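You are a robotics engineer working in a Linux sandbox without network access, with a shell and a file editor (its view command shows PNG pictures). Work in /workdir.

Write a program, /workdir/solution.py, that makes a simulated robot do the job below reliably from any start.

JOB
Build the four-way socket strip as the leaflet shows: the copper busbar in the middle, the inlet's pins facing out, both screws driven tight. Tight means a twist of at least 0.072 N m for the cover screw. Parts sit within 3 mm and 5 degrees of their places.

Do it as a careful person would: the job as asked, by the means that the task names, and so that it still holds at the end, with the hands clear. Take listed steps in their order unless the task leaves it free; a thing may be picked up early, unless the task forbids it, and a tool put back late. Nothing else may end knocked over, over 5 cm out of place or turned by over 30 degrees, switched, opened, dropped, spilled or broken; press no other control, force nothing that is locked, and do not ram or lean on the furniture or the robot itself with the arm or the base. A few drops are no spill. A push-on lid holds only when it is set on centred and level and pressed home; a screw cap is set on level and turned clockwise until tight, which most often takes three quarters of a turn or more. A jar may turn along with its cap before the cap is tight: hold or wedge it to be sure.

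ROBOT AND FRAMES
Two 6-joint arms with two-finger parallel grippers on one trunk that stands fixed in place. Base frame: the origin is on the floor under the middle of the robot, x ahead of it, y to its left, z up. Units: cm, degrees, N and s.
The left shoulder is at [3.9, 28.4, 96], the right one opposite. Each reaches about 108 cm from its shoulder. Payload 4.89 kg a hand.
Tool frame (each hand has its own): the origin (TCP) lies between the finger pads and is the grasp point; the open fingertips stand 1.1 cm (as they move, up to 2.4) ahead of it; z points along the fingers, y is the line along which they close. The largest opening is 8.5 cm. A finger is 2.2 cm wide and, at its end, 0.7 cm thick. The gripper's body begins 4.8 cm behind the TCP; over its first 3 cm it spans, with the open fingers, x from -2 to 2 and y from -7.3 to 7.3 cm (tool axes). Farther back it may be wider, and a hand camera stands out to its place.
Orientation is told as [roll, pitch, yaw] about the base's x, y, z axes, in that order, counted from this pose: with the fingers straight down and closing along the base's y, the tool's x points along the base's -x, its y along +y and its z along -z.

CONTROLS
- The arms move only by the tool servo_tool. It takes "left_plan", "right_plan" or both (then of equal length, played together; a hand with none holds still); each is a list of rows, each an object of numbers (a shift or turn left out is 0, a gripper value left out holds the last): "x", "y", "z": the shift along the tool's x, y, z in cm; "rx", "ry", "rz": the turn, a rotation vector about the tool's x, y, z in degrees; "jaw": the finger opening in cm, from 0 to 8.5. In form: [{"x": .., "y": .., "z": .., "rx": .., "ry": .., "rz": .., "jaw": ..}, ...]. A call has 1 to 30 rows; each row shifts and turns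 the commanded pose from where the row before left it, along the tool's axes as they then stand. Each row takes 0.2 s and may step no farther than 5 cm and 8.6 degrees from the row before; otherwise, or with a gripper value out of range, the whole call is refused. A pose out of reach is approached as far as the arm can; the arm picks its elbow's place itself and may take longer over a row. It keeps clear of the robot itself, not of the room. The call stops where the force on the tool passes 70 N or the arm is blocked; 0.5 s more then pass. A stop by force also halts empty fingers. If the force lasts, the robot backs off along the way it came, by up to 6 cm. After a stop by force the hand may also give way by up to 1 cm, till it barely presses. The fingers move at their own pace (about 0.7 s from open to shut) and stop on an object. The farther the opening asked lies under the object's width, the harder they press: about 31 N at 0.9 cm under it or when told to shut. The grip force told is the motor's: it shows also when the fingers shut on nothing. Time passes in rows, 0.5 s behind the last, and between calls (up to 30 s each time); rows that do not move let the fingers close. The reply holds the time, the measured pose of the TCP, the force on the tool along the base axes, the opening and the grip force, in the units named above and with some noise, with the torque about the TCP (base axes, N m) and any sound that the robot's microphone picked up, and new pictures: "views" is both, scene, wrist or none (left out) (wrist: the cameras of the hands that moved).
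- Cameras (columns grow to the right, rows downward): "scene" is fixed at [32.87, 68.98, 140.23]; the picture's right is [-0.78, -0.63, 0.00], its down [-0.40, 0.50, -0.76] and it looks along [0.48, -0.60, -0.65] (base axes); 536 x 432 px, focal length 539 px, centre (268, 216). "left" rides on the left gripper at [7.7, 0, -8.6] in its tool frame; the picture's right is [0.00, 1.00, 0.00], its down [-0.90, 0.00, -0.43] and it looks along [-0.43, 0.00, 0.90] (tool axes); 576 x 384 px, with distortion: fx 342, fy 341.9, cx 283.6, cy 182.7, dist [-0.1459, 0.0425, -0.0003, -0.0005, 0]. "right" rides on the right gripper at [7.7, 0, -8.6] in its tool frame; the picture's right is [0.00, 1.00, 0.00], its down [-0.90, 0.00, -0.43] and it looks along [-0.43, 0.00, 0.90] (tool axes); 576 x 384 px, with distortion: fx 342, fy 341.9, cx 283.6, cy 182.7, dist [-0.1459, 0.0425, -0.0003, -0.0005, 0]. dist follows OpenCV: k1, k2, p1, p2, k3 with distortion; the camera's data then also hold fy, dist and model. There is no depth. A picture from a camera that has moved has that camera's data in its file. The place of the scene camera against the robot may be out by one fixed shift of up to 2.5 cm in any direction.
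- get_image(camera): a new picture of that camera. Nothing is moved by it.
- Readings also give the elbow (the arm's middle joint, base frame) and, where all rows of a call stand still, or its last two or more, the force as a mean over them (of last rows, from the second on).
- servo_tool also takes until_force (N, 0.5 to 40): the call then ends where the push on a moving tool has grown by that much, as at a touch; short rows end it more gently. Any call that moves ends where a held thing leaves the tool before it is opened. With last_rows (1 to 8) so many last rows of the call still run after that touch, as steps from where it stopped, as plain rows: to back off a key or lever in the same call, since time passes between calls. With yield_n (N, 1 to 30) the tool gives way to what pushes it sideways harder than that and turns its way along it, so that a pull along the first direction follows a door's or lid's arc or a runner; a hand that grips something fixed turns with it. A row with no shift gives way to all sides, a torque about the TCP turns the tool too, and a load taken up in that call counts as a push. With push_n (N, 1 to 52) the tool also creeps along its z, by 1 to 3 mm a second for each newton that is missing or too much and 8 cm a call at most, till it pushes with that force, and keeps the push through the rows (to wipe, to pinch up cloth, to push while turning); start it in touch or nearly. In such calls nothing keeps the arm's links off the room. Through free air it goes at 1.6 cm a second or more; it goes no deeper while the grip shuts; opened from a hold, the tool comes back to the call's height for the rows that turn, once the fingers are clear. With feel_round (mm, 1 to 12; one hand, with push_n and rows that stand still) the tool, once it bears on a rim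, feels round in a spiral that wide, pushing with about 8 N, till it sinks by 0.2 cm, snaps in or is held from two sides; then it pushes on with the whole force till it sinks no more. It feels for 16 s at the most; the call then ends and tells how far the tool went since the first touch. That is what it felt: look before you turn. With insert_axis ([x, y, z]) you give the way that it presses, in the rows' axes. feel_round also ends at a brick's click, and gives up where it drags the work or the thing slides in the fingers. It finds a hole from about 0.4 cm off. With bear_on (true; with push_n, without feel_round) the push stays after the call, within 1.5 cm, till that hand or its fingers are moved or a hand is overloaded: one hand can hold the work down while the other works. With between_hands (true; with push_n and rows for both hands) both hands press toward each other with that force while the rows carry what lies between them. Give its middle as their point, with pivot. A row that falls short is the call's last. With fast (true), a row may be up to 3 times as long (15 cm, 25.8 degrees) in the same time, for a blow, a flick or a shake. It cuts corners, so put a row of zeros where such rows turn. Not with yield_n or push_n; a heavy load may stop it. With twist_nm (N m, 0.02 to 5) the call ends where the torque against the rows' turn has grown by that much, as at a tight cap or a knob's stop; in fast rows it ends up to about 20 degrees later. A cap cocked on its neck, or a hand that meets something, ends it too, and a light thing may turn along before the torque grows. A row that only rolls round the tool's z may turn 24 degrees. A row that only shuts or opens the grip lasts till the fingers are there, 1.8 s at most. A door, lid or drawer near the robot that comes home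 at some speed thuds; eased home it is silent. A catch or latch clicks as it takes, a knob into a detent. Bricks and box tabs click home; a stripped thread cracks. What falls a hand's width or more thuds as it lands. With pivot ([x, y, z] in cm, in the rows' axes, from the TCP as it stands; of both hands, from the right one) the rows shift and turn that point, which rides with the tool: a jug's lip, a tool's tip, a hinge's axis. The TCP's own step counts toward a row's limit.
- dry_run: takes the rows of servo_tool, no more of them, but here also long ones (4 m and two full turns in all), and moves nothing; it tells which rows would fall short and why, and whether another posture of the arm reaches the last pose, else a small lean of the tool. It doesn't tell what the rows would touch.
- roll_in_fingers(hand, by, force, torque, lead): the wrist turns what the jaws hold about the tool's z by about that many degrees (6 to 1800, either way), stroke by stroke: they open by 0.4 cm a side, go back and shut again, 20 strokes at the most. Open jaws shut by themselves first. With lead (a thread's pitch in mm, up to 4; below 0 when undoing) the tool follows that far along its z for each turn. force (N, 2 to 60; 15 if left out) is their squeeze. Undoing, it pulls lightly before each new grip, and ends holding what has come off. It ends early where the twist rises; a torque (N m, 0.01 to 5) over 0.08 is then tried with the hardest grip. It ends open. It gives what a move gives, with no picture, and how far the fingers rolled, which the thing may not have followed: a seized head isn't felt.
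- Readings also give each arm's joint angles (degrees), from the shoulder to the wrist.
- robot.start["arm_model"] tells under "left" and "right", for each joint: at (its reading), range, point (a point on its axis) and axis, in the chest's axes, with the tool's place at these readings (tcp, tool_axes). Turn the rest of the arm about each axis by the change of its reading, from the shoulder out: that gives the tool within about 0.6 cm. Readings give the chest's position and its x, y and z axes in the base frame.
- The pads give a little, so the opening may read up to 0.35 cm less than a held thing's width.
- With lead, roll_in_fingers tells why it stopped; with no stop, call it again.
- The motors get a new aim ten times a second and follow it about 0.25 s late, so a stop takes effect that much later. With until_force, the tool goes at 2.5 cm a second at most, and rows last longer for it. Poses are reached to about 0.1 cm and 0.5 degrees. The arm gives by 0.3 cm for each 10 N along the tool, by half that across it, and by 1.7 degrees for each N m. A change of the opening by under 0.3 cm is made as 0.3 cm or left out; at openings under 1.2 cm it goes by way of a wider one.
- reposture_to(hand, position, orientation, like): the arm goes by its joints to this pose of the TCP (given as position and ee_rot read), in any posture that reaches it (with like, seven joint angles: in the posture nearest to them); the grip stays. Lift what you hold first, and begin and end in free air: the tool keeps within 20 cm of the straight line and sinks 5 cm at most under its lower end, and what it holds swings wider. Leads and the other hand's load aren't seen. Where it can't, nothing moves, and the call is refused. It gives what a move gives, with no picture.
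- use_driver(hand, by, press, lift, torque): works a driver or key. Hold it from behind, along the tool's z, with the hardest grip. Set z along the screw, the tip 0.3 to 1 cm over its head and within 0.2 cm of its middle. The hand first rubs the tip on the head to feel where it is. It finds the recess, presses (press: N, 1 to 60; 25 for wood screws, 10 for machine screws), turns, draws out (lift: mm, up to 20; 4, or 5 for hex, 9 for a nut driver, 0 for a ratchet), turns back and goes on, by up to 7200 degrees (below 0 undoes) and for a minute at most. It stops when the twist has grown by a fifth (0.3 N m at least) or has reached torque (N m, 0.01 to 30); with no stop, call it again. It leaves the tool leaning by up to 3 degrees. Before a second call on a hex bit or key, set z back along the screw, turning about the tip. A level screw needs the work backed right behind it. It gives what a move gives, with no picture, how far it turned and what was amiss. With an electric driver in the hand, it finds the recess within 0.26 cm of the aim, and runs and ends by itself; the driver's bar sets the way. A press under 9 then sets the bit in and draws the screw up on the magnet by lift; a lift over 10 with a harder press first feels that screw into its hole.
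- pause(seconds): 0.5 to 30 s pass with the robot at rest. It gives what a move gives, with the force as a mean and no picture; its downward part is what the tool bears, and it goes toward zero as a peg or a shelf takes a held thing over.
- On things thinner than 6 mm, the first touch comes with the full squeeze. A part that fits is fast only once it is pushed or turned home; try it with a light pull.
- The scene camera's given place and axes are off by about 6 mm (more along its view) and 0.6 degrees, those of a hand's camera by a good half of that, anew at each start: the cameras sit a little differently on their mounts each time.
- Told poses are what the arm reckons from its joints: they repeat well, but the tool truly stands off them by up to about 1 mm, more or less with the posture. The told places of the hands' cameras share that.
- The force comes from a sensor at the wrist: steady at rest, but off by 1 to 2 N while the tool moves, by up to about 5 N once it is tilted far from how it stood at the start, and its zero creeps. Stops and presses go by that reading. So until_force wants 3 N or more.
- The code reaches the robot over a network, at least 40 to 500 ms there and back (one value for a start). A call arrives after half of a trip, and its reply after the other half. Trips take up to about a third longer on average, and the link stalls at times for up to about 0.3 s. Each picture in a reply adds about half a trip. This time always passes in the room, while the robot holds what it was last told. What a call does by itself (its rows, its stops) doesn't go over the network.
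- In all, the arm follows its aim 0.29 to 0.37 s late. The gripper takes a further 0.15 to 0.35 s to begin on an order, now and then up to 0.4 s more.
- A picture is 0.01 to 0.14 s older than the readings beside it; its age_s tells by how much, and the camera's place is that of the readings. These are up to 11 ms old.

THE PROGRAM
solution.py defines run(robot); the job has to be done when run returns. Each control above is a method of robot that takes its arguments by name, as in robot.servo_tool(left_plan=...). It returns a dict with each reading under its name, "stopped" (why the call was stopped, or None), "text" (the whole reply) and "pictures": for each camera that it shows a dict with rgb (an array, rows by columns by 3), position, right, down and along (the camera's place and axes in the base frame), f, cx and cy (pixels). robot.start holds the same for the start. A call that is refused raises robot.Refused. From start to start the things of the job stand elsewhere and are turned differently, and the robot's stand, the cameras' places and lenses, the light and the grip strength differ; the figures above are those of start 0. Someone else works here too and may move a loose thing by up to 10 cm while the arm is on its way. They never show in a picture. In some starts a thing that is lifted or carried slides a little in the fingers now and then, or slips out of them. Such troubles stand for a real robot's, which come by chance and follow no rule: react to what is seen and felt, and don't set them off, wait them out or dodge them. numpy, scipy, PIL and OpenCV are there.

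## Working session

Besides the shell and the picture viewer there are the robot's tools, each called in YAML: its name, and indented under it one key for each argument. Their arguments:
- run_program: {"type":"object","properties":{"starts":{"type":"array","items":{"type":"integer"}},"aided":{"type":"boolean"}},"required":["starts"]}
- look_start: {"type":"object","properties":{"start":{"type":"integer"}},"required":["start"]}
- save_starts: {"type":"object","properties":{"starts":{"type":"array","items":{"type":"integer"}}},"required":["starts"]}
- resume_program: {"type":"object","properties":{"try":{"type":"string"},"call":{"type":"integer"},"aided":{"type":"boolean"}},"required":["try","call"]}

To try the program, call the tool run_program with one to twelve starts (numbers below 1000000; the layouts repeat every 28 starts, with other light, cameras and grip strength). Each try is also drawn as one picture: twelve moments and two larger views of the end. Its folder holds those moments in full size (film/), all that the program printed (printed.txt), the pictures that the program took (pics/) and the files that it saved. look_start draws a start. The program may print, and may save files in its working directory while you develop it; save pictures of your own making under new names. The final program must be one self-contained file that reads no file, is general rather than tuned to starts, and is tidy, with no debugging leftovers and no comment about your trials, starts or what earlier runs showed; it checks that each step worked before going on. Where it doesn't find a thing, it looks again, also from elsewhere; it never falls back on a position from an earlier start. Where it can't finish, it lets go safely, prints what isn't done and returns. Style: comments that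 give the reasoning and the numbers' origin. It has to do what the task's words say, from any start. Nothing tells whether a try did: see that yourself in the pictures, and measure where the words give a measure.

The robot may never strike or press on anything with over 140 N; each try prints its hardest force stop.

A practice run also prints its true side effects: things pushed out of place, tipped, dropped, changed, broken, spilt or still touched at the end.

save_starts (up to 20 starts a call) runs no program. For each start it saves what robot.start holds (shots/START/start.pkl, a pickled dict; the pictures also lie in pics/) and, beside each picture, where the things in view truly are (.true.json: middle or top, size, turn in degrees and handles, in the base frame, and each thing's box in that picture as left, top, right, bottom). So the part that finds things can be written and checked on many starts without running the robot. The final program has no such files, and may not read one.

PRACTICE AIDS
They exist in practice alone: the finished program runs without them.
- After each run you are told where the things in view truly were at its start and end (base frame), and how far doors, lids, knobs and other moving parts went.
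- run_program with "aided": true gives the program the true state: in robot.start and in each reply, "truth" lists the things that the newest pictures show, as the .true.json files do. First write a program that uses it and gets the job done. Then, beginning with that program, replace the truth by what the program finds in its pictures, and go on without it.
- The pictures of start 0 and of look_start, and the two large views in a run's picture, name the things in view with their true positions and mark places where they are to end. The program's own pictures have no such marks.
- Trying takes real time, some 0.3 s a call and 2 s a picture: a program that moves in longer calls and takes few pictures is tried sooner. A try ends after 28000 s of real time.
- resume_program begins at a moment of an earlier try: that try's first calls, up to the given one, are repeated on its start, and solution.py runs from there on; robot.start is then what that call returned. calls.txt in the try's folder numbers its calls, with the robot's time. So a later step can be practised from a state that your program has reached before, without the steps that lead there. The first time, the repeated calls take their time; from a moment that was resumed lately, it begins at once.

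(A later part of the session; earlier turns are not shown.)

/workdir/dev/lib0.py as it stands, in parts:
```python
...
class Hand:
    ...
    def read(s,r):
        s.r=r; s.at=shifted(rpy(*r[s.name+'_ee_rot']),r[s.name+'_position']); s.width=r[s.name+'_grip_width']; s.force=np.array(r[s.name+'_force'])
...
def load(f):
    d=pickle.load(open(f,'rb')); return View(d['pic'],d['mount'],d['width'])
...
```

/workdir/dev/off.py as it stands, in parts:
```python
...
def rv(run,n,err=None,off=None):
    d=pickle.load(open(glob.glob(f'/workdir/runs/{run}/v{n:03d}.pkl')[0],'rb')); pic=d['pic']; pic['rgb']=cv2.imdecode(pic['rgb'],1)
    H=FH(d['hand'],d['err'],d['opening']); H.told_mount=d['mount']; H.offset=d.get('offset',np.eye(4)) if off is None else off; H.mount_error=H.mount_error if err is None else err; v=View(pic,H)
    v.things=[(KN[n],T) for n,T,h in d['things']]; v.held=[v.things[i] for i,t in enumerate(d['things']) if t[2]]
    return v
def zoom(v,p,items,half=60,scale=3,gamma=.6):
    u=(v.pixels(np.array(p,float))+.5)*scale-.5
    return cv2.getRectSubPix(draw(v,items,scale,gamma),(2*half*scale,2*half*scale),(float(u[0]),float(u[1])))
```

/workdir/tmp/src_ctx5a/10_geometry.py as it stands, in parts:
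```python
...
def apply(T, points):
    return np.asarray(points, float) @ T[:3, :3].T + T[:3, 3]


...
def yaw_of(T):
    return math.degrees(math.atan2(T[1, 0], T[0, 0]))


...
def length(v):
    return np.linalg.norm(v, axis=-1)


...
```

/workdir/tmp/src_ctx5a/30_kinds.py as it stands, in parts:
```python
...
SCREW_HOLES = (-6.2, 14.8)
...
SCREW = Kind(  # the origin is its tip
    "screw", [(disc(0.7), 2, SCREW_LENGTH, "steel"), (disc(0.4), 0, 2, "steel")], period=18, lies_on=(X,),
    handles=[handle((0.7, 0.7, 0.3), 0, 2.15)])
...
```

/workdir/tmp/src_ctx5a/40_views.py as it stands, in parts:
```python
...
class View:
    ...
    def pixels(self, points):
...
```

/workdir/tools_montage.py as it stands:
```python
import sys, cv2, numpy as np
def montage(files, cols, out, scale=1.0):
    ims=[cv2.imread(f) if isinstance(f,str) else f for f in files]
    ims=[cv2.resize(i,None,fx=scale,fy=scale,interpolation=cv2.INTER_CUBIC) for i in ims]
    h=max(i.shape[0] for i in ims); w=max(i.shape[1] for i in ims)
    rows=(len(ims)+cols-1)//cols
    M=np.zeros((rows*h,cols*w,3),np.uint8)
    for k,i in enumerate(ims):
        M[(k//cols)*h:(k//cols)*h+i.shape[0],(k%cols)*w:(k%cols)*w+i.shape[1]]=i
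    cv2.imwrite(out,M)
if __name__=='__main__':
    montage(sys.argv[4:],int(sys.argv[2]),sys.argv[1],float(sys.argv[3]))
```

```bash
cd /workdir; cat dev/devtail.py dev/off.py dev/ed.py dev/held.py dev/see.py dev/t1.py dev/plan1.py dev/e7.py; ls runs
```

```text
# DEV ONLY
import pickle, traceback, copy
_LOG = open('log.txt', 'w'); _S = {'t': 0, 'pic': 0, 'call': 0}
def _f(a):
    if isinstance(a, Grasp):
        T = a.goal @ inverse(a.held)
        return f'{a.hand.name} tool{np.round(a.tool[:3,3],2).tolist()} open {a.opening:.1f} goal{np.round(T[:3,3],1).tolist()} yt{np.round(yaw_and_tilt(T)).tolist()}'
    if isinstance(a, np.ndarray) and a.shape == (4, 4):
        return '[' + ' '.join(f'{x:.2f}' for x in a[:3, 3]) + ' | ' + ' '.join(f'{x:.1f}' for x in rotvec(a)) + ']'
    if isinstance(a, np.ndarray): return str(np.round(a, 2).tolist())
    if isinstance(a, (float, np.floating)): return f'{a:.2f}'
    return str(a)
def _note(self, *a):
    _LOG.write(f"{_S['t']:.0f}s c{_S['call']} p{_S['pic']} " + ' '.join(map(_f, a)) + '\n'); _LOG.flush()
Worker.note = _note
_hn = Hand.note; _SEEN = set()
def _hnote(self, r):
    _S['t'] = r['time_s']
    for t in r.get('truth') or ():
        if t['name'] not in _SEEN: _SEEN.add(t['name']); _note(None, 'TRUTH', {k: v for k, v in t.items() if k != 'box'})
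    for l in r.get('text', '').split('\n'):
        if l and not l.startswith(('time_s', 'left_', 'right_', 'chest', 'stops so far')) and 'changed by as much as was asked' not in l and 'joints allow' not in l and _S['call']: _note(None, '   >>', l[:220])
    return _hn(self, r)
Hand.note = _hnote
_look = Hand.look
def _hlook(self):
    v = _look(self); _S['pic'] += 1
    pic = dict(v.picture); pic['rgb'] = cv2.imencode('.png', pic['rgb'])[1]
    pickle.dump(dict(pic=pic, hand=self.name, opening=self.opening, mount=self.told_mount, err=self.mount_error, offset=self.offset,
                     things=[(t.kind.name, t.pose, isinstance(t.holder, Hand)) for t in _S['w'].bench.things]), open(f"v{_S['pic']:03d}.pkl", 'wb'))
    return v
Hand.look = _hlook
class _R:
    def __init__(s, r): s.r = r; s.start = r.start; s.Refused = r.Refused
    def __getattr__(s, n):
        def f(**k):
            _S['call'] += 1
            return getattr(s.r, n)(**k)
        return f
_init = Worker.__init__
def _winit(self, robot): _S['w'] = self; _init(self, robot)
Worker.__init__ = _winit
def _save(w, n):
    T = w._all; idx = lambda h: h.name if isinstance(h, Hand) else T.index(h) if h else None
    pickle.dump(dict(things=[(t.kind.name, t.local, idx(t.holder), t.lost, t in w.bench.stock) for t in T], on_mat=np.packbits(w.bench.on_mat), clutter=w.bench.clutter[::5, ::5].copy(),
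        hands=[(h.told_mount, h.mount_error, h.offset, h.pose, h.opening) for h in w.hands], home=w.block_home, S={k: v for k, v in _S.items() if k != 'w'}), open(f'state{n:02d}.pkl', 'wb'))
def _load(w, f):
    d = pickle.load(open(f, 'rb')); K = {k.name: k for k in globals().values() if isinstance(k, Kind)}; T = w._all
    for t, (n, l, h, lost, _) in zip(T, d['things']): t.kind, t.local, t.lost, t.holder = K[n], l, lost, None if h is None else T[h] if isinstance(h, int) else w.hands[h == 'right']
    w.bench.stock = [t for t, x in zip(T, d['things']) if x[4]]
    w.bench.on_mat = np.unpackbits(d['on_mat']).reshape(w.bench.on_mat.shape) > 0; w.bench.clutter = np.kron(d['clutter'], np.ones((5, 5), np.float32))
    for h, x in zip(w.hands, d['hands']): h.told_mount, h.mount_error, h.offset, h.pose, h.opening = x
    w.block_home = d['home']; _S.update(d['S'])
RESUME = None
STOP = 99
_steps = Assembly.steps
def _dsteps(self):
    first = 0; self._all = list(self.bench.stock); steps = _steps(self)
    if RESUME:
        _load(self, f'/workdir/runs/{RESUME[0]}/state{RESUME[1]:02d}.pkl'); first = RESUME[1]
    def wrap_(n, name, step):
        done = []
        def f():
            if n and not done: _save(self, n); self.note('=== step', n); done.append(1)
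            step()
        return name, f
    return [wrap_(n, *s) for n, s in enumerate(steps) if first <= n < STOP]
Assembly.steps = _dsteps
_hinit = Hand.__init__
def _hi(self, robot, name):
    if RESUME: robot.start = pickle.load(open('/workdir/shots/0/start.pkl', 'rb'))
    _hinit(self, robot, name)
Hand.__init__ = _hi
_run = run
def run(robot):
    try: _run(_R(robot))
    except Exception:
        _note(None, traceback.format_exc()); print(traceback.format_exc()[-400:])
    print('end', _S['t'], _S['call'], _S['pic'])
import sys,glob,pickle,json,time; sys.path.insert(0,'/workdir')
from tools_montage import montage
for f in sorted(glob.glob('/workdir/src/*.py')): exec(compile(open(f).read(),f,'exec'))
np.set_printoptions(suppress=True,precision=2,linewidth=200)
_st=pickle.load(open('/workdir/shots/0/start.pkl','rb'))
class FH:
    def __init__(s,name,D=None,opening=8.5):
        p=_st['pictures'][name]; s.name=name; s.opening=opening; s.offset=np.eye(4)
        s.told_mount=inverse(shifted(FINGERS_DOWN,_st[name+'_position']))@framed(p['right'],p['down'],p['along'],p['position']); s.mount_error=np.eye(4) if D is None else D
CALS=pickle.load(open('/workdir/tmp/cals.pkl','rb'))
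def survey(s,cal=True):
    out=[]
    for h in ('left','right'):
        H=FH(h,CALS[s,h] if cal else None); out+=[View(pickle.load(open(f'/workdir/survey/{s}/{h}_{k}.pkl','rb'))['pic'],H) for k in range(4)]
    return out
def truth(s): return json.load(open(f'/workdir/shots/{s}/pics/000_scene.true.json'))['things']
def fmt(T): return np.round(np.r_[T[:3,3],rotvec(T)],2).tolist()
def draw(v,items,scale=2,gamma=.7):
    im=cv2.resize(v.picture['rgb'][:,:,::-1],None,fx=scale,fy=scale,interpolation=cv2.INTER_CUBIC); im=np.clip(255*(im/255.)**gamma,0,255).astype(np.uint8)
    for shape,T in items:
        e=Edges(v,shape,T,[o for o in items if o[1] is not T])
        for u in v.pixels(apply(T,shape.points[e.index])): cv2.circle(im,tuple(int(round(a)) for a in ((u+.5)*scale-.5)*16),10,(0,255,255),-1,cv2.LINE_AA,4)
    return im
def crop(v,items,half=40,scale=3):
    u=v.pixels(apply(items[0][1],items[0][0].middle))*scale
    return cv2.getRectSubPix(draw(v,items,scale),(2*half*scale,2*half*scale),(float(u[0]),float(u[1])))
KN={k.name:k for k in list(globals().values()) if isinstance(k,Kind)}
def rv(run,n,err=None,off=None):
    d=pickle.load(open(glob.glob(f'/workdir/runs/{run}/v{n:03d}.pkl')[0],'rb')); pic=d['pic']; pic['rgb']=cv2.imdecode(pic['rgb'],1)
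    H=FH(d['hand'],d['err'],d['opening']); H.told_mount=d['mount']; H.offset=d.get('offset',np.eye(4)) if off is None else off; H.mount_error=H.mount_error if err is None else err; v=View(pic,H)
    v.things=[(KN[n],T) for n,T,h in d['things']]; v.held=[v.things[i] for i,t in enumerate(d['things']) if t[2]]
    return v
def zoom(v,p,items,half=60,scale=3,gamma=.6):
    u=(v.pixels(np.array(p,float))+.5)*scale-.5
    return cv2.getRectSubPix(draw(v,items,scale,gamma),(2*half*scale,2*half*scale),(float(u[0]),float(u[1])))
def sub(f,a,b):
    f='/workdir/'+f; s=open(f).read(); assert s.count(a)==1,(f,a,s.count(a)); open(f,'w').write(s.replace(a,b))
def between(f,a,b,new):
    f='/workdir/'+f; s=open(f).read(); assert s.count(a)==1,(f,a,s.count(a)); i=s.index(a); j=s.index(b,i+1) if b else len(s); open(f,'w').write(s[:i]+new+s[j:])
exec(open('/workdir/dev/off.py').read())
# usage: held.py run:n ...   (model fitted across the line of sight only)
ims=[]
for a in sys.argv[1:]:
    r,n=a.split(':'); v=rv(r,int(n))
    k,T=v.held[0]; L=inverse(v.tool)@T; L[1,3]=0; T=v.tool@L
    fr=v.tool@pose((0,0,tip_reach(v.hand.opening)-.5))
    for _ in range(2): T,q=fit(k,T,[v],(.2,.03,.01,.03,.05,.1),frame=fr)
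    p=apply(T,k.middle) if k.radius<4 else apply(v.tool,[0,0,3])
    im=zoom(v,p,[(k,T)],half=64,scale=3,gamma=.55); cv2.putText(im,f'{a[4:]} q{q:.2f}',(3,14),0,.45,(255,255,255),1); ims.append(im)
while len(ims)%4: ims.append(ims[0]*0)
cv2.imwrite('/workdir/tmp/a.png',np.vstack([np.hstack(ims[i:i+4]) for i in range(0,len(ims),4)]))
exec(open('/workdir/dev/off.py').read())
# usage: see.py half scale name run:n ...   (crop round the thing of that name nearest to the picture's middle; name '-' = whole picture; 'x,y,z' = point; prefix ! = no overlay)
half,scale,name=int(sys.argv[1]),int(sys.argv[2]),sys.argv[3]; ims=[]; bare=name[0]=='!'; name=name.lstrip('!')
for a in sys.argv[4:]:
    r,n=a.split(':'); v=rv(r,int(n)); items=[] if bare else v.things
    if name=='-': im=draw(v,items,scale)
    else:
        p=eval(name) if ',' in name else min((apply(T,k.middle) for k,T in v.things if k.name.startswith(name)),key=lambda p:length(v.pixels(p)-(288,192)))
        im=zoom(v,p,items,half,scale,.6)
    cv2.putText(im,a[4:],(3,14),0,.45,(255,255,0),1); ims.append(im)
W=max(1,min(len(ims),1500//ims[0].shape[1]))
while len(ims)%W: ims.append(ims[0]*0)
cv2.imwrite('/workdir/tmp/a.png',np.vstack([np.hstack(ims[i:i+W]) for i in range(0,len(ims),W)]))
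exec(open('/workdir/dev/off.py').read())
NAME={'strip base':BASE,'brass busbar':BRASS,'copper busbar':COPPER,'socket insert':INSERT,'safety shutter':SHUTTER,'power inlet':INLET,'overload cutout':CUTOUT,'surge block':SURGE_BLOCK,'rocker unit':ROCKER}
for s in map(int,sys.argv[1:]):
    vs=survey(s); B=Bench(); t=time.time(); B.map_room(vs); B.take_stock(vs); miss=[t.kind.name for t in B.lost]; B.map_room(vs)
    print(s,f'{time.time()-t:.0f}s',miss,' '.join(f'{t.kind.name[:5]} {t.quality*100:.0f}' for t in B.things if t.quality<.45))
    for th in truth(s):
        k=NAME.get(th['name'])
        if not k: continue
        d=[(length(t.pose[:2,3]-th['centre'][:2]),wrap(yaw_of(t.pose)-th['yaw'],k.period)) for t in B.all(k)]
        d=min(d) if d else (99,0)
        if d[0]>.4 or abs(d[1])>12: print('     MISS',th['name'],th['centre'],np.round(d,1))
    pickle.dump([(t.kind.name,t.pose) for t in B.things],open(f'/workdir/tmp/found{s}.pkl','wb'))
    np.savez_compressed(f'/workdir/tmp/room{s}.npz',on_mat=B.on_mat,clutter=B.clutter)
    h=B.heights()-74; im=np.dstack([np.clip(h*9,0,255),B.on_mat*70,np.clip(h*60,0,255)]).astype(np.uint8); cv2.imwrite(f'/workdir/tmp/room{s}.png',cv2.resize(im[::-1,::-1],None,fx=.25,fy=.25,interpolation=cv2.INTER_AREA))
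exec(open('/workdir/dev/off.py').read())
class Rb: start=_st; Refused=KeyError
def world(s):
    w=Assembly(Rb); w.note=lambda *a:None
    for n,T in pickle.load(open(f'/workdir/tmp/found{s}.pkl','rb')): next(t for t in w.bench.all(KN[n]) if t.lost).put(T)
    r=np.load(f'/workdir/tmp/room{s}.npz'); w.bench.on_mat,w.bench.clutter=r['on_mat'],r['clutter']
    w.line=[]; w.block_home=w.block.pose; dr=w.driver; dr.put(dr.pose,w.block); w.travel=lambda *a:None
    def drive(screw):
        hand=w.driving_hand
        if dr.holder is not hand: w.fetch(dr, lambda: plan_grasp(w.bench, [hand], dr, DRIVER.alike(raised(dr.pose, 5)), (0,)),[hand])
    w.drive=drive
    def take(thing,g):
        T=thing.pose@g.tool; w.g=g; w.desc=f'{g.hand.name[0]}{yaw_and_tilt(T)[1]:.0f}'
        sk=length(rotvec(inverse(T@g.held)@thing.pose))
        if abs(sk)>3: w.desc+=f's{sk:.0f}'
        w.last=g.hand; g.hand.pose=T; thing.put(T@g.held,g.hand); return True
    def set_down(thing,goal): d=length(goal[:2,3]-thing.pose[:2,3]); thing.put(goal); w.line.append(f'({thing.kind.name[:2]}{thing.kind.name[-1]}:{w.desc}>{d:.0f})')
    def push_in(part,seat):
        part.put(seat.pose); T=inverse(w.g.held); tip=apply(T,[0,0,tip_reach(w.g.width)])
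        if part.kind in (COVER,SCREW) or VERB: w.line.append(f'{part.kind.name[:3]}:{w.desc}'+(f'@{tip[2]:.1f}' if VERB else ''))
    def attempt(step): step()
    w.take,w.set_down,w.push_in,w.survey,w.attempt=take,set_down,push_in,lambda:None,attempt
    w.inspect=w.look_for=w.free_hands=lambda *a:None
    return w
VERB=len(sys.argv)<4
if __name__=='__main__':
  for s in map(int,sys.argv[1:]):
    w=world(s); t=time.time()
    try: w.work()
    except Setback as e: w.line.append('!!'+str(e))
    print(s,f'{time.time()-t:.0f}s',' '.join(w.line),flush=True)


def run(robot):
    h = Hand(robot, "right")
    for yaw, tilt in ((0, 0), (90, 0), (160, 0), (0, 30), (-90, 0), (0, 0)):
        h.go(tool_pose((60, -45, 100), yaw, tilt), step=4)
        r = h.note(robot.servo_tool(right_plan=[{"x": 0.0}], views="wrist")); print(list(r["pictures"]), end=" ")
        d = told_camera(r["pictures"]["right"])[:3, 3] - apply(h.pose, h.told_mount[:3, 3])
        print(yaw, tilt, np.round(d, 2), np.round(rotvec(inverse(h.pose @ h.told_mount) @ told_camera(r["pictures"]["right"])), 2))
    at = lambda z: tool_pose((60, -52, z), 0, 0)
    h.go(at(79), jaw=0); h.set_jaw(0)
    h.touch(at(75.5), 5, 0.08); z0 = h.pose[2, 3]; print("z0", z0)
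    for guard in (None, 5):
        for step in (0.1, 0.2, 0.3, 0.5, 1.0, 2.0):
            if guard and step > 0.6: continue
            h.go(at(z0 + 2))
            try:
                r = h.go(at(z0 - (1.0 if guard else 0.5)), step=step, **({"until_force": guard} if guard else {}))
                print(guard, step, r["stopped"] and r["stopped"][30:130], round(h.pose[2, 3] - z0, 2), h.force)
            except Setback as e:
                print(guard, step, str(e)[30:100], round(h.pose[2, 3] - z0, 2), h.force)
    h.go(at(z0 + 8))
002_start1
004_start0
005_start0
006_start0
006_start1
006_start2
007_start10
007_start11
007_start12
007_start13
007_start14
007_start3
007_start4
007_start5
007_start6
007_start7
007_start8
007_start9
008_start15
008_start16
008_start17
008_start18
008_start19
008_start20
008_start21
008_start22
008_start23
008_start24
008_start25
008_start26
009_start27
010_start0
011_start0
012_start0
013_start0
014_start0
015_start0
015_start3
016_start0
017_start0
017_start3
018_start3
019_start3
020_start0
020_start3
020_start6
020_start9
021_start0
022_start0
```

```bash
cd /workdir; cat runs/022_start0/printed.txt | head -12; grep -n "SETBACK\|looked for" runs/020_start3/log.txt | head -40; grep -n "inspect" runs/020_start9/log.txt | head -30
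```

```text
['right'] 0 0 [ 0.02 -0.01  0.  ] [-0.02  0.02  0.  ]
['right'] 90 0 [ 0.04 -0.17 -0.03] [-0.11 -0.11 -0.02]
['right'] 160 0 [ 0.19 -0.19 -0.01] [-0.08 -0.15 -0.11]
['right'] 0 30 [ 0.01 -0.02  0.03] [-0.08  0.   -0.04]
['right'] -90 0 [ 0.21  0.02 -0.02] [ 0.06 -0.17 -0.04]
['right'] 0 0 [-0.01 -0.02  0.01] [ 0.    0.02 -0.03]
z0 76.39
None 0.1 None -0.04 [-2.1  0.2 12.4]
None 0.2 None -0.03 [-2.5  0.4 15.2]
None 0.3 None -0.02 [-2.6  0.6 12.7]
None 0.5 None -0.02 [-1.9  0.4 10.8]
None 1.0 None -0.01 [-1.8  0.1 13. ]
4:185s c66 p31 looked for screw 0.30 ('0.58', '[82.78 -36.19 74.20 | 30.6 81.8 -33.0]') []
25:267s c102 p38 SETBACK stopped in row 6 (right hand): the held thing left the tool; the commanded pose is now the measured one
26:292s c111 p41 looked for brass busbar 0.42 ('0.81', '[77.75 13.18 74.40 | -0.0 0.0 109.2]') []
31:317s c120 p42 SETBACK stopped in row 11 (right hand): the held thing left the tool; the commanded pose is now the measured one
32:333s c128 p45 looked for brass busbar 0.42 True ['brass busbar']
33:392s c152 p56 looked for brass busbar 0.30 ('0.37', '[77.18 -3.05 75.09 | 0.3 0.5 99.6]') []
47:467s c180 p62 SETBACK the brass busbar does not sit as it should
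48:482s c187 p65 looked for brass busbar 0.42 ('0.67', '[78.49 -30.85 74.81 | -3.2 2.4 91.1]') []
121:787s c317 p95 SETBACK stopped in row 5 (right hand): the force on the tool passed its limit at 79 N (the readings are from after the stop); the commanded pose is now the measured one
123:820s c330 p98 looked for insert 0.42 ('0.55', '[67.74 -22.06 74.00 | -0.0 -0.0 0.2]') []
147:905s c366 p104 SETBACK the insert does not go into its seat
149:940s c379 p107 looked for insert 0.42 ('0.55', '[67.72 -22.02 74.00 | -0.0 -0.0 0.1]') []
236:1290s c537 p142 SETBACK stopped in row 5 (right hand): the held thing left the tool; the commanded pose is now the measured one
237:1305s c545 p145 looked for shutter 0.42 ('0.71', '[75.62 -33.12 76.59 | -6.5 6.7 -88.0]') []
241:1319s c551 p146 SETBACK stopped in row 1 (right hand): the held thing left the tool; the commanded pose is now the measured one
243:1320s c552 p146 SETBACK stopped in row 3 (right hand): the held thing left the tool; the commanded pose is now the measured one
248:1334s c560 p147 SETBACK stopped in row 4 (right hand): the held thing left the tool; the commanded pose is now the measured one
249:1349s c568 p150 looked for shutter 0.42 True ['shutter']
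250:1412s c592 p161 looked for shutter 0.30 ('0.35', '[75.29 -33.06 78.24 | -86.4 80.6 -60.0]') []
255:1451s c599 p162 SETBACK the shutter is not in the jaws as it should be
15:181s c69 p26 inspect brass busbar 0.82 [0.03 -0.04 -0.07 | -2.2 -0.1 0.1] True 0.82 0.82
27:243s c96 p32 inspect brass busbar 0.84 [-0.04 -0.08 -0.07 | -3.2 0.0 0.0] True 0.84 0.84
39:306s c123 p38 inspect copper busbar 0.82 [0.03 -0.05 0.00 | -2.4 -0.0 0.1] True 0.82 0.82
59:411s c168 p48 inspect insert 0.68 [0.02 0.02 -0.08 | -0.3 -0.5 0.1] True 0.68 0.68
74:477s c196 p54 inspect insert 0.67 [0.04 -0.04 -0.06 | 0.0 0.3 -0.0] True 0.67 0.67
89:533s c224 p60 inspect insert 0.66 [0.00 0.04 -0.05 | 0.2 0.2 -0.1] True 0.66 0.66
104:583s c248 p66 inspect insert 0.73 [0.02 -0.02 -0.09 | -0.1 -0.4 0.3] True 0.73 0.73
119:645s c276 p72 inspect shutter 0.87 [-0.04 -0.05 -0.04 | -0.3 -0.9 0.7] True 0.87 0.87
131:686s c298 p78 inspect shutter 0.90 [-0.09 0.09 -0.06 | 0.9 0.6 -0.0] True 0.90 0.90
143:733s c324 p84 inspect shutter 0.90 [-0.04 -0.02 -0.05 | -0.7 -0.6 0.0] True 0.90 0.90
158:795s c352 p90 inspect shutter 0.88 [-0.08 0.07 -0.06 | 0.1 0.3 -0.2] True 0.88 0.88
170:855s c378 p96 inspect surge block 0.56 [0.06 0.03 -0.09 | 0.2 -0.8 0.7] True 0.56 0.56
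182:907s c401 p102 inspect cutout 0.66 [0.05 -0.10 -0.11 | -1.6 -0.4 -0.5] True 0.66 0.66
197:976s c426 p108 inspect pilot lens 0.54 [0.01 -0.02 -0.12 | 0.3 0.5 -0.4] True 0.54 0.51
212:1036s c454 p114 inspect inlet 0.71 [0.03 0.01 -0.08 | -0.3 -0.4 0.2] True 0.71 0.71
224:1087s c480 p120 inspect rocker 0.49 [-0.05 0.05 0.02 | 1.3 1.6 0.5] True 0.49 0.48
236:1154s c508 p125 inspect cover 0.97 [0.00 0.00 0.08 | -0.4 0.6 0.0] True 0.11 0.97
262:1288s c566 p136 inspect screw 0.47 [-0.14 -0.07 0.65 | -14.1 5.2 -5.0] False 0.36 0.47
```

```bash
cd /workdir; export OMP_NUM_THREADS=1 OPENBLAS_NUM_THREADS=1; cat > dev/x5.py <<'E'
exec(open('/workdir/dev/off.py').read())
ims=[]
for name,ns,half,sc in (('brass',(21,22,23,24),60,3),('shutter',(67,68,70,71),45,4),('surge',(91,92,94,95),45,4)):
    row=[]
    for n in ns:
        v=rv('020_start9',n)
        c=[(k,T) for k,T in (v.held or v.things) if k.name.startswith(name)] or [(k,T) for k,T in v.things if k.name.startswith(name)]
        p=min((apply(T,k.middle) for k,T in c),key=lambda p:length(v.pixels(p)-(288,192)))
        im=zoom(v,p,[],half,sc,.6); cv2.putText(im,str(n),(3,14),0,.45,(255,255,0),1); row.append(im)
    ims.append(np.hstack(row))
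cv2.imwrite('tmp/a.png',np.vstack(ims))
E
python3 dev/x5.py
```

```text
(no output)
```

View /workdir/tmp/a.png

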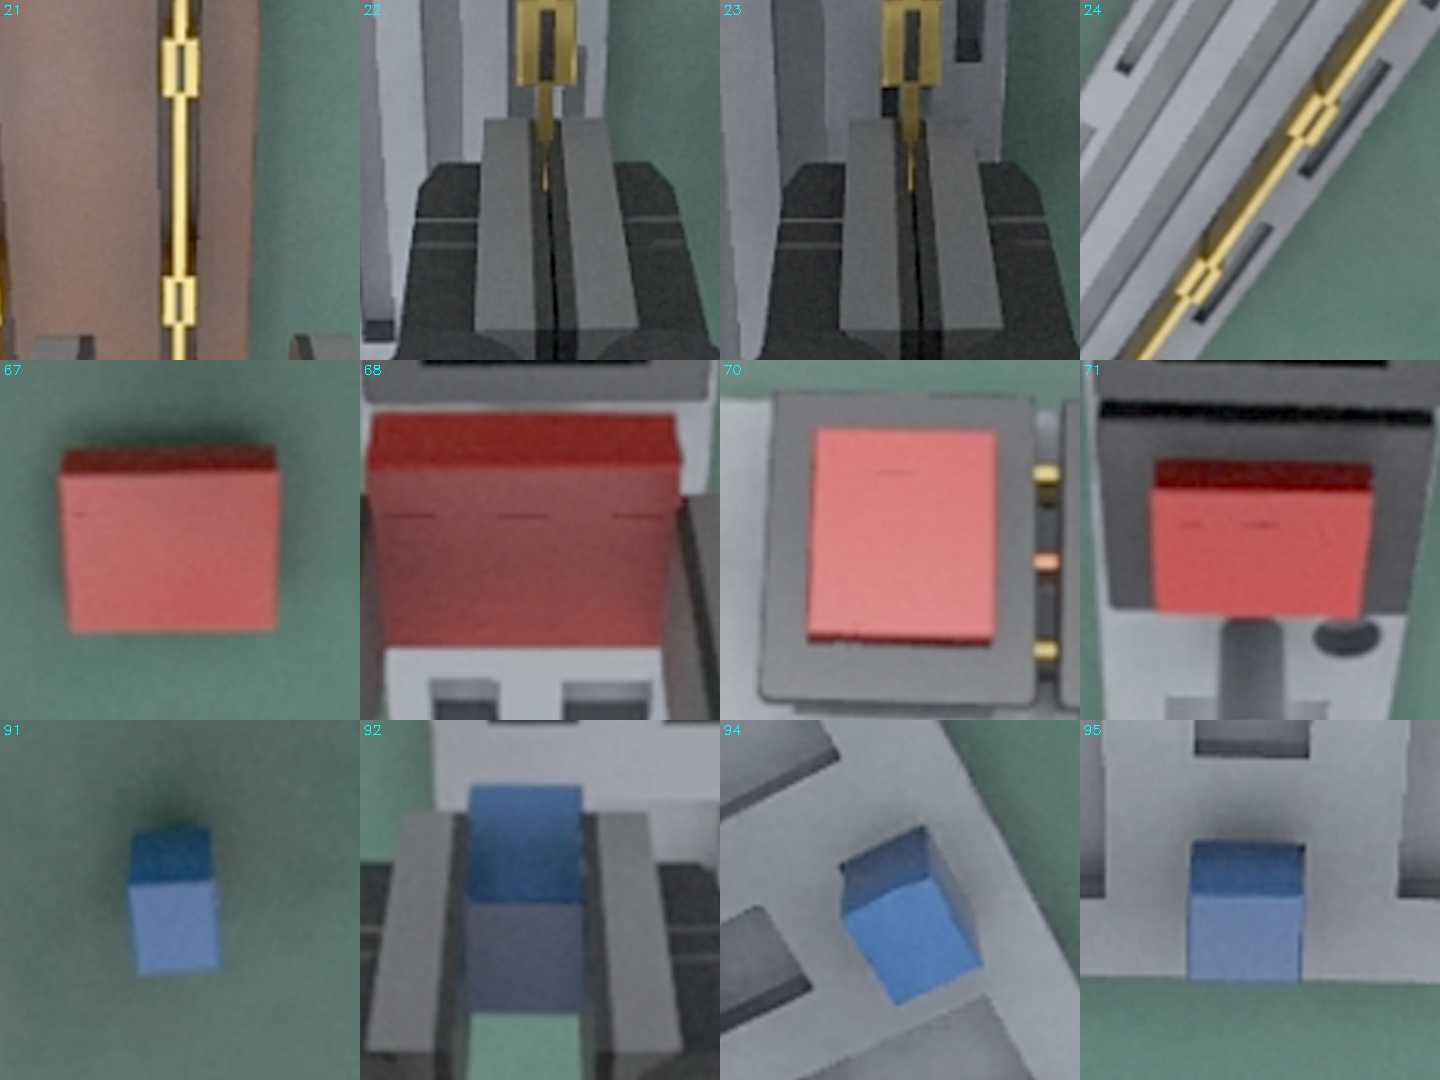

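```bash
cd /workdir; export OMP_NUM_THREADS=1 OPENBLAS_NUM_THREADS=1; sed -n 198,275p runs/020_start9/log.txt | cut -c1-190 | grep -v ">>" | tail -42; cat > dev/x5.py <<'E'
exec(open('/workdir/dev/off.py').read())
ims=[]
for name,ns,half,sc in (('inlet',(109,110,112,113,114),48,3),('screw',(126,127,128,129,130),36,4),('screw',(131,132,133,134,135),36,4)):
    row=[]
    for n in ns:
        v=rv('020_start9',n)
        c=[(k,T) for k,T in (v.held or v.things) if k.name==name] or [(k,T) for k,T in v.things if k.name==name]
        p=min((apply(T,k.middle) for k,T in c),key=lambda p:length(v.pixels(p)-(288,192)))
        im=zoom(v,p,[],half,sc,.6); cv2.putText(im,str(n),(3,14),0,.45,(255,255,0),1); row.append(im)
    ims.append(np.hstack(row))
cv2.imwrite('tmp/a.png',np.vstack(ims))
E
python3 dev/x5.py
```

```text
1126s c498 p122 touch gap 0.54 [-0.02 0.04 -0.54 | 0.2 0.4 -0.1] [0.7, 0.0, 1.0]
1139s c500 p122 felt 0.08 [-0.02 -0.42 -0.08 | -0.0 -1.2 -0.0] [0.0, -0.1, 1.3]
1154s c508 p125 inspect cover 0.97 [0.00 0.00 0.08 | -0.4 0.6 0.0] True 0.11 0.97
1154s c508 p125 === step 18
1154s c508 p125 plan screw right tool[-1.84, -0.0, 3.52] open 2.7 goal[74.5, -3.3, 80.6] yt[88.0, -31.0]
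1163s c511 p126 confirm screw 0.71 [0.17 0.01 2.35 | 177.9 0.0 -13.2] 0.64 0.64 0.71
1163s c511 p126 plan screw None
1163s c511 p126 move screw right tool[-2.26, -0.0, 2.26] open 2.7 goal[65.2, -14.5, 76.6] yt[-30.0, 15.0]
1167s c513 p127 confirm screw 0.45 [-0.01 0.20 -0.09 | 0.6 -0.0 -0.0] 0.42 0.45 0.43
1176s c517 p127 gripped screw 0.40 0.70 [0.03 -0.00 -0.05 | 0.1 0.1 -0.2]
1186s c521 p127 set down -0.05
1191s c523 p127 plan screw right tool[-1.84, 0.0, 3.52] open 2.7 goal[76.0, -2.6, 80.6] yt[142.0, -31.0]
1198s c525 p128 confirm screw 0.69 [0.17 0.04 2.26 | -177.3 0.0 13.1] 0.44 0.45 0.69
1198s c525 p128 plan screw None
1198s c525 p128 move screw right tool[-2.05, 0.0, 2.3] open 2.7 goal[65.5, -15.9, 76.4] yt[-120.0, 0.0]
1207s c528 p129 confirm screw 0.63 [0.00 -0.03 0.01 | -1.4 0.0 0.1] 0.63 0.62 0.45
1215s c532 p129 gripped screw 0.88 0.70 [-0.01 -0.01 -0.03 | 0.0 0.0 0.0]
1227s c536 p129 set down -0.00
1231s c538 p129 plan screw right tool[-1.84, 0.0, 3.52] open 2.7 goal[74.5, -3.3, 80.6] yt[88.0, -31.0]
1234s c540 p130 confirm screw 0.74 [-0.02 -0.09 -0.23 | 0.3 -0.0 -0.0] 0.53 0.74 0.67
1243s c544 p130 gripped screw 0.88 0.70 [0.15 0.04 0.05 | -0.3 -0.1 0.3]
1254s c548 p131 held screw 0.26 [-0.08 0.01 -0.00 | -0.0 -0.0 0.0] 0.35 [-0.44 0.01 -0.20 | 0.0 17.6 0.0]
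1254s c548 p131 confirm strip 0.57 [0.13 0.04 0.00 | 0.0 0.0 -0.2] 0.55 0.57
1257s c551 p132 held screw 0.17 [-0.10 0.00 -0.00 | -0.0 -0.0 0.0] 0.26 [0.66 0.02 -0.26 | -0.0 -10.7 0.0]
1257s c551 p132 confirm strip 0.56 [-0.00 -0.03 0.00 | -0.0 -0.0 0.7] 0.47 0.56
1265s c556 p132 settled [-0.00 -0.02 -0.02 | 0.2 -0.0 -0.1]
1270s c557 p132 touch gap 0.25 [-0.12 -0.07 -0.22 | -0.1 -0.1 0.1] [0.7, 0.5, 4.2]
1288s c566 p136 confirm strip 0.63 [-0.14 0.04 0.00 | -0.0 0.0 -0.5] 0.63 0.63
1288s c566 p136 inspect screw 0.47 [-0.14 -0.07 0.65 | -14.1 5.2 -5.0] False 0.36 0.47
1288s c566 p136 SETBACK the screw does not sit as it should
1305s c573 p139 looked for screw 0.42 True ['screw']
1358s c598 p150 looked for screw 0.30 ('0.58', '[60.55 6.75 74.20 | -86.9 50.0 93.5]') []
1358s c598 p150 plan screw left tool[-1.84, 0.0, 3.52] open 2.7 goal[74.6, -3.3, 80.6] yt[88.0, -31.0]
1362s c600 p151 confirm screw 0.00 [0.17 0.09 2.27 | 177.8 -0.0 -13.2] 0.00 0.00 0.00
1376s c606 p154 looked for screw 0.42 ('0.53', '[71.42 -5.67 78.50 | 3.1 113.3 -2.0]') []
1376s c606 p154 plan screw None
1376s c606 p154 SETBACK no hand can take the screw where it lies
1400s c614 p157 looked for screw 0.42 ('0.46', '[76.03 -19.95 78.44 | -65.2 62.8 81.0]') []
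1400s c614 p157 plan screw right tool[-1.78, 0.13, 3.6] open 2.7 goal[74.0, -3.2, 80.7] yt[70.0, -26.0]
1410s c617 p158 confirm screw 0.17 [0.33 -0.33 2.26 | 170.0 -11.6 -26.7] 0.07 0.07 0.17
1423s c623 p161 looked for screw 0.42 ('0.89', '[77.38 -9.10 74.20 | 70.5 63.3 -75.9]') []
1423s c623 p161 plan screw None
```

View /workdir/tmp/a.png

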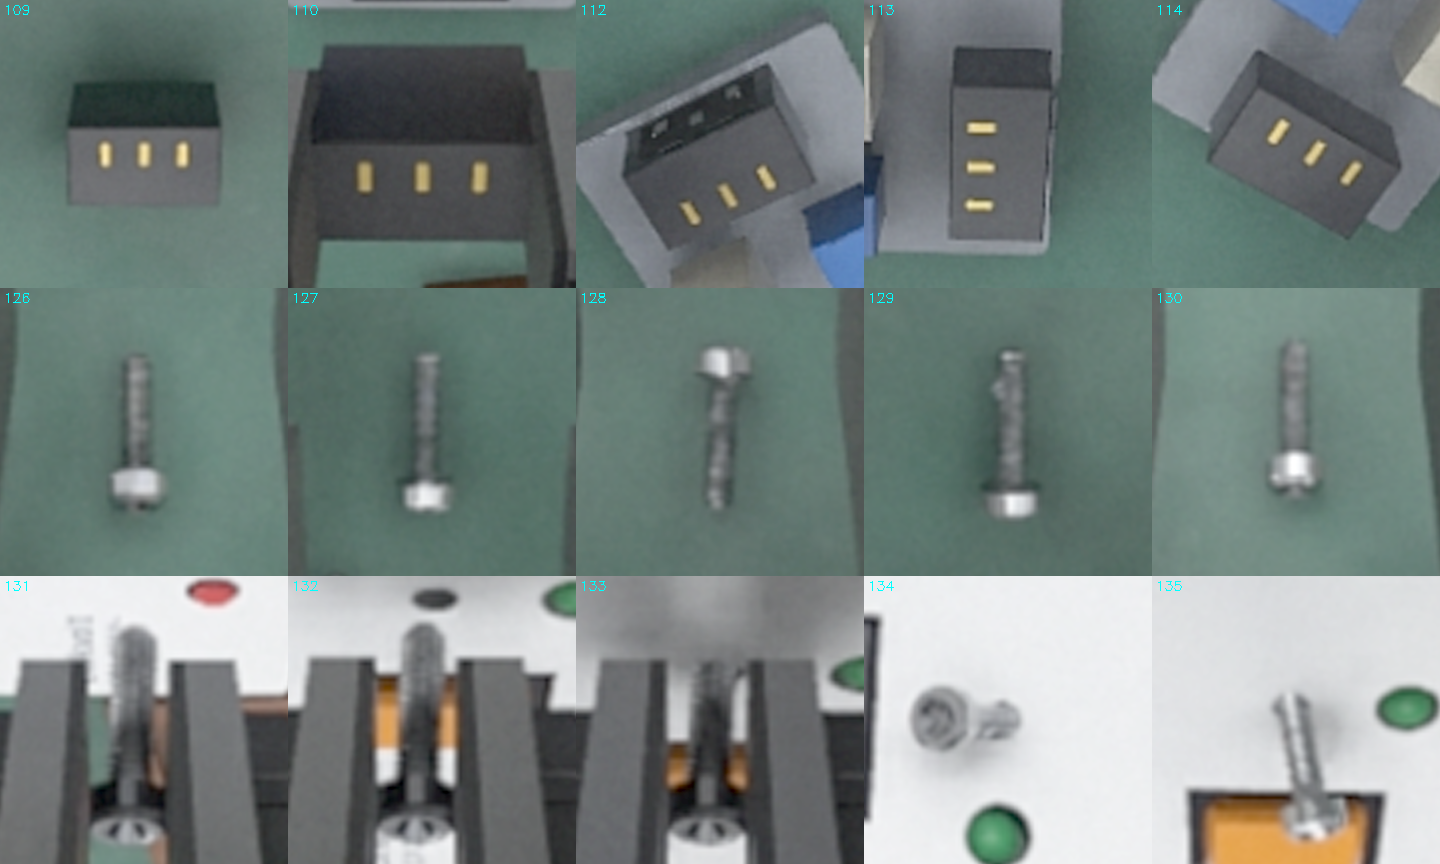

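```bash
cd /workdir; export OMP_NUM_THREADS=1 OPENBLAS_NUM_THREADS=1; cat > dev/x5.py <<'E'
exec(open('/workdir/dev/off.py').read())
for s in range(28):
    F=pickle.load(open(f'tmp/found{s}.pkl','rb')); g=lambda n:[T for k,T in F if k==n]
    B=g('base')[0]; K=g("screwdriver's block")[0]; holes=apply(B,[(x,0,0) for x in SCREW_HOLES])[:,:2]
    d=lambda p,side:length(p-(6,42*side))
    print(s,'base',np.round(B[:2,3]),round(yaw_of(B)),'holes L',round(d(holes,1).max()),'R',round(d(holes,-1).max()),'| block',np.round(K[:2,3]),'L',round(d(K[:2,3],1)),'R',round(d(K[:2,3],-1)),'| cover',np.round(g('cover')[0][:2,3]),'screws',[np.round(T[:2,3]).tolist() for T in g('screw')])
E
python3 dev/x5.py
```

```text
0 base [77.  7.] -95 holes L 86 R 90 | block [ 79. -39.] L 109 R 73 | cover [88.  6.] screws [[93.0, -1.0], [96.0, -11.0]]
1 base [76. -3.] -91 holes L 92 R 83 | block [ 77. -50.] L 116 R 71 | cover [88. -7.] screws [[96.0, -18.0], [98.0, -30.0]]
2 base [ 80. -10.] -89 holes L 99 R 83 | block [ 93. -47.] L 124 R 87 | cover [93. -0.] screws [[94.0, -23.0], [87.0, -20.0]]
3 base [ 77. -21.] -89 holes L 106 R 76 | block [ 93. -54.] L 130 R 88 | cover [ 88. -18.] screws [[83.0, -36.0], [92.0, -41.0]]
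4 base [ 72. -18.] -91 holes L 99 R 73 | block [ 91. -56.] L 130 R 86 | cover [ 87. -19.] screws [[78.0, -41.0], [63.0, -43.0]]
5 base [ 71. -14.] -121 holes L 89 R 76 | block [ 86. -48.] L 120 R 80 | cover [87. -8.] screws [[93.0, -21.0], [100.0, -38.0]]
6 base [81. -2.] -92 holes L 95 R 89 | block [100. -39.] L 124 R 94 | cover [94. -1.] screws [[100.0, -33.0], [102.0, -17.0]]
7 base [77. -9.] -90 holes L 97 R 81 | block [ 90. -52.] L 126 R 85 | cover [ 86. -12.] screws [[95.0, -31.0], [85.0, -30.0]]
8 base [74. -0.] -54 holes L 94 R 82 | block [ 94. -33.] L 116 R 89 | cover [92.  2.] screws [[99.0, 6.0], [87.0, -29.0]]
9 base [75. -8.] -92 holes L 94 R 80 | block [ 95. -45.] L 125 R 89 | cover [87. -7.] screws [[81.0, -14.0], [82.0, -18.0]]
10 base [ 70. -12.] 89 holes L 87 R 79 | block [101. -50.] L 132 R 95 | cover [ 92. -13.] screws [[86.0, -16.0], [98.0, -8.0]]
11 base [75. -7.] -91 holes L 94 R 80 | block [ 98. -43.] L 126 R 92 | cover [ 86. -10.] screws [[91.0, -42.0], [60.0, -26.0]]
12 base [76. -7.] -90 holes L 95 R 81 | block [ 94. -46.] L 124 R 88 | cover [87. -7.] screws [[94.0, -25.0], [83.0, -3.0]]
13 base [70. -2.] -53 holes L 92 R 78 | block [ 90. -49.] L 124 R 84 | cover [87. -4.] screws [[97.0, -19.0], [94.0, -7.0]]
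14 base [76. -7.] -90 holes L 95 R 81 | block [ 76. -51.] L 116 R 70 | cover [91. -1.] screws [[82.0, -7.0], [83.0, -11.0]]
15 base [80. -8.] -88 holes L 98 R 84 | block [ 86. -46.] L 119 R 80 | cover [87. -7.] screws [[101.0, -33.0], [94.0, -3.0]]
16 base [78. -7.] -85 holes L 97 R 82 | block [ 97. -40.] L 123 R 91 | cover [91. -7.] screws [[76.0, -27.0]]
17 base [ 84. -15.] -90 holes L 106 R 85 | block [ 87. -59.] L 129 R 82 | cover [ 92. -17.] screws [[105.0, -40.0], [100.0, -24.0]]
18 base [77. -7.] -86 holes L 97 R 82 | block [ 84. -51.] L 121 R 79 | cover [91. -6.] screws [[69.0, -42.0], [69.0, -25.0]]
19 base [ 74. -10.] -83 holes L 96 R 77 | block [ 98. -48.] L 128 R 92 | cover [ 87. -12.] screws [[83.0, -13.0], [95.0, -15.0]]
20 base [87.  3.] 86 holes L 93 R 101 | block [ 97. -41.] L 123 R 91 | cover [96. -5.] screws [[103.0, -8.0], [105.0, -16.0]]
21 base [79. -2.] -94 holes L 93 R 86 | block [ 79. -37.] L 108 R 73 | cover [87. -2.] screws [[98.0, -31.0], [99.0, -10.0]]
22 base [ 72. -12.] 81 holes L 88 R 82 | block [ 88. -49.] L 122 R 82 | cover [87. -7.] screws [[79.0, -35.0], [79.0, -10.0]]
23 base [ 70. -24.] 77 holes L 96 R 75 | block [100. -45.] L 128 R 94 | cover [ 87. -17.] screws [[81.0, -38.0], [79.0, -31.0]]
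24 base [74.  2.] -85 holes L 89 R 84 | block [ 80. -30.] L 103 R 75 | cover [87. -0.] screws [[72.0, -23.0], [96.0, 5.0]]
25 base [77. -6.] -90 holes L 95 R 82 | block [ 78. -47.] L 115 R 72 | cover [89. -9.] screws [[87.0, -44.0], [98.0, 16.0]]
26 base [83. -7.] 87 holes L 94 R 92 | block [ 81. -43.] L 113 R 75 | cover [93. -7.] screws [[85.0, -33.0], [101.0, -20.0]]
27 base [ 77. -13.] 86 holes L 94 R 85 | block [100. -51.] L 132 R 94 | cover [ 94. -11.] screws [[97.0, -31.0], [77.0, -39.0]]
```

```bash
cd /workdir; export OMP_NUM_THREADS=1 OPENBLAS_NUM_THREADS=1; cat > dev/x5.py <<'E'
exec(open('/workdir/dev/off.py').read())
ims=[]
for items in ([(n,(74.5,-1.8,78)) for n in (137,138,139,153)]+[(154,(71.4,-5.7,78.2))],[(n,(60.55,6.75,74.2)) for n in (148,149,150,151,152)],[(155,(76,-20,78.2)),(156,(76,-20,78.2)),(158,(76,-20,78.2)),(159,(77.4,-9.1,74.2)),(160,(77.4,-9.1,74.2))]):
    row=[]
    for n,p in items:
        v=rv('020_start9',n)
        im=zoom(v,p,[(k,T) for k,T in v.things if k is SCREW],72,2,.8); cv2.putText(im,str(n),(3,14),0,.45,(255,0,0),1); row.append(im)
    ims.append(np.hstack(row))
cv2.imwrite('tmp/a.png',np.vstack(ims))
E
python3 dev/x5.py
```

```text
(no output)
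```

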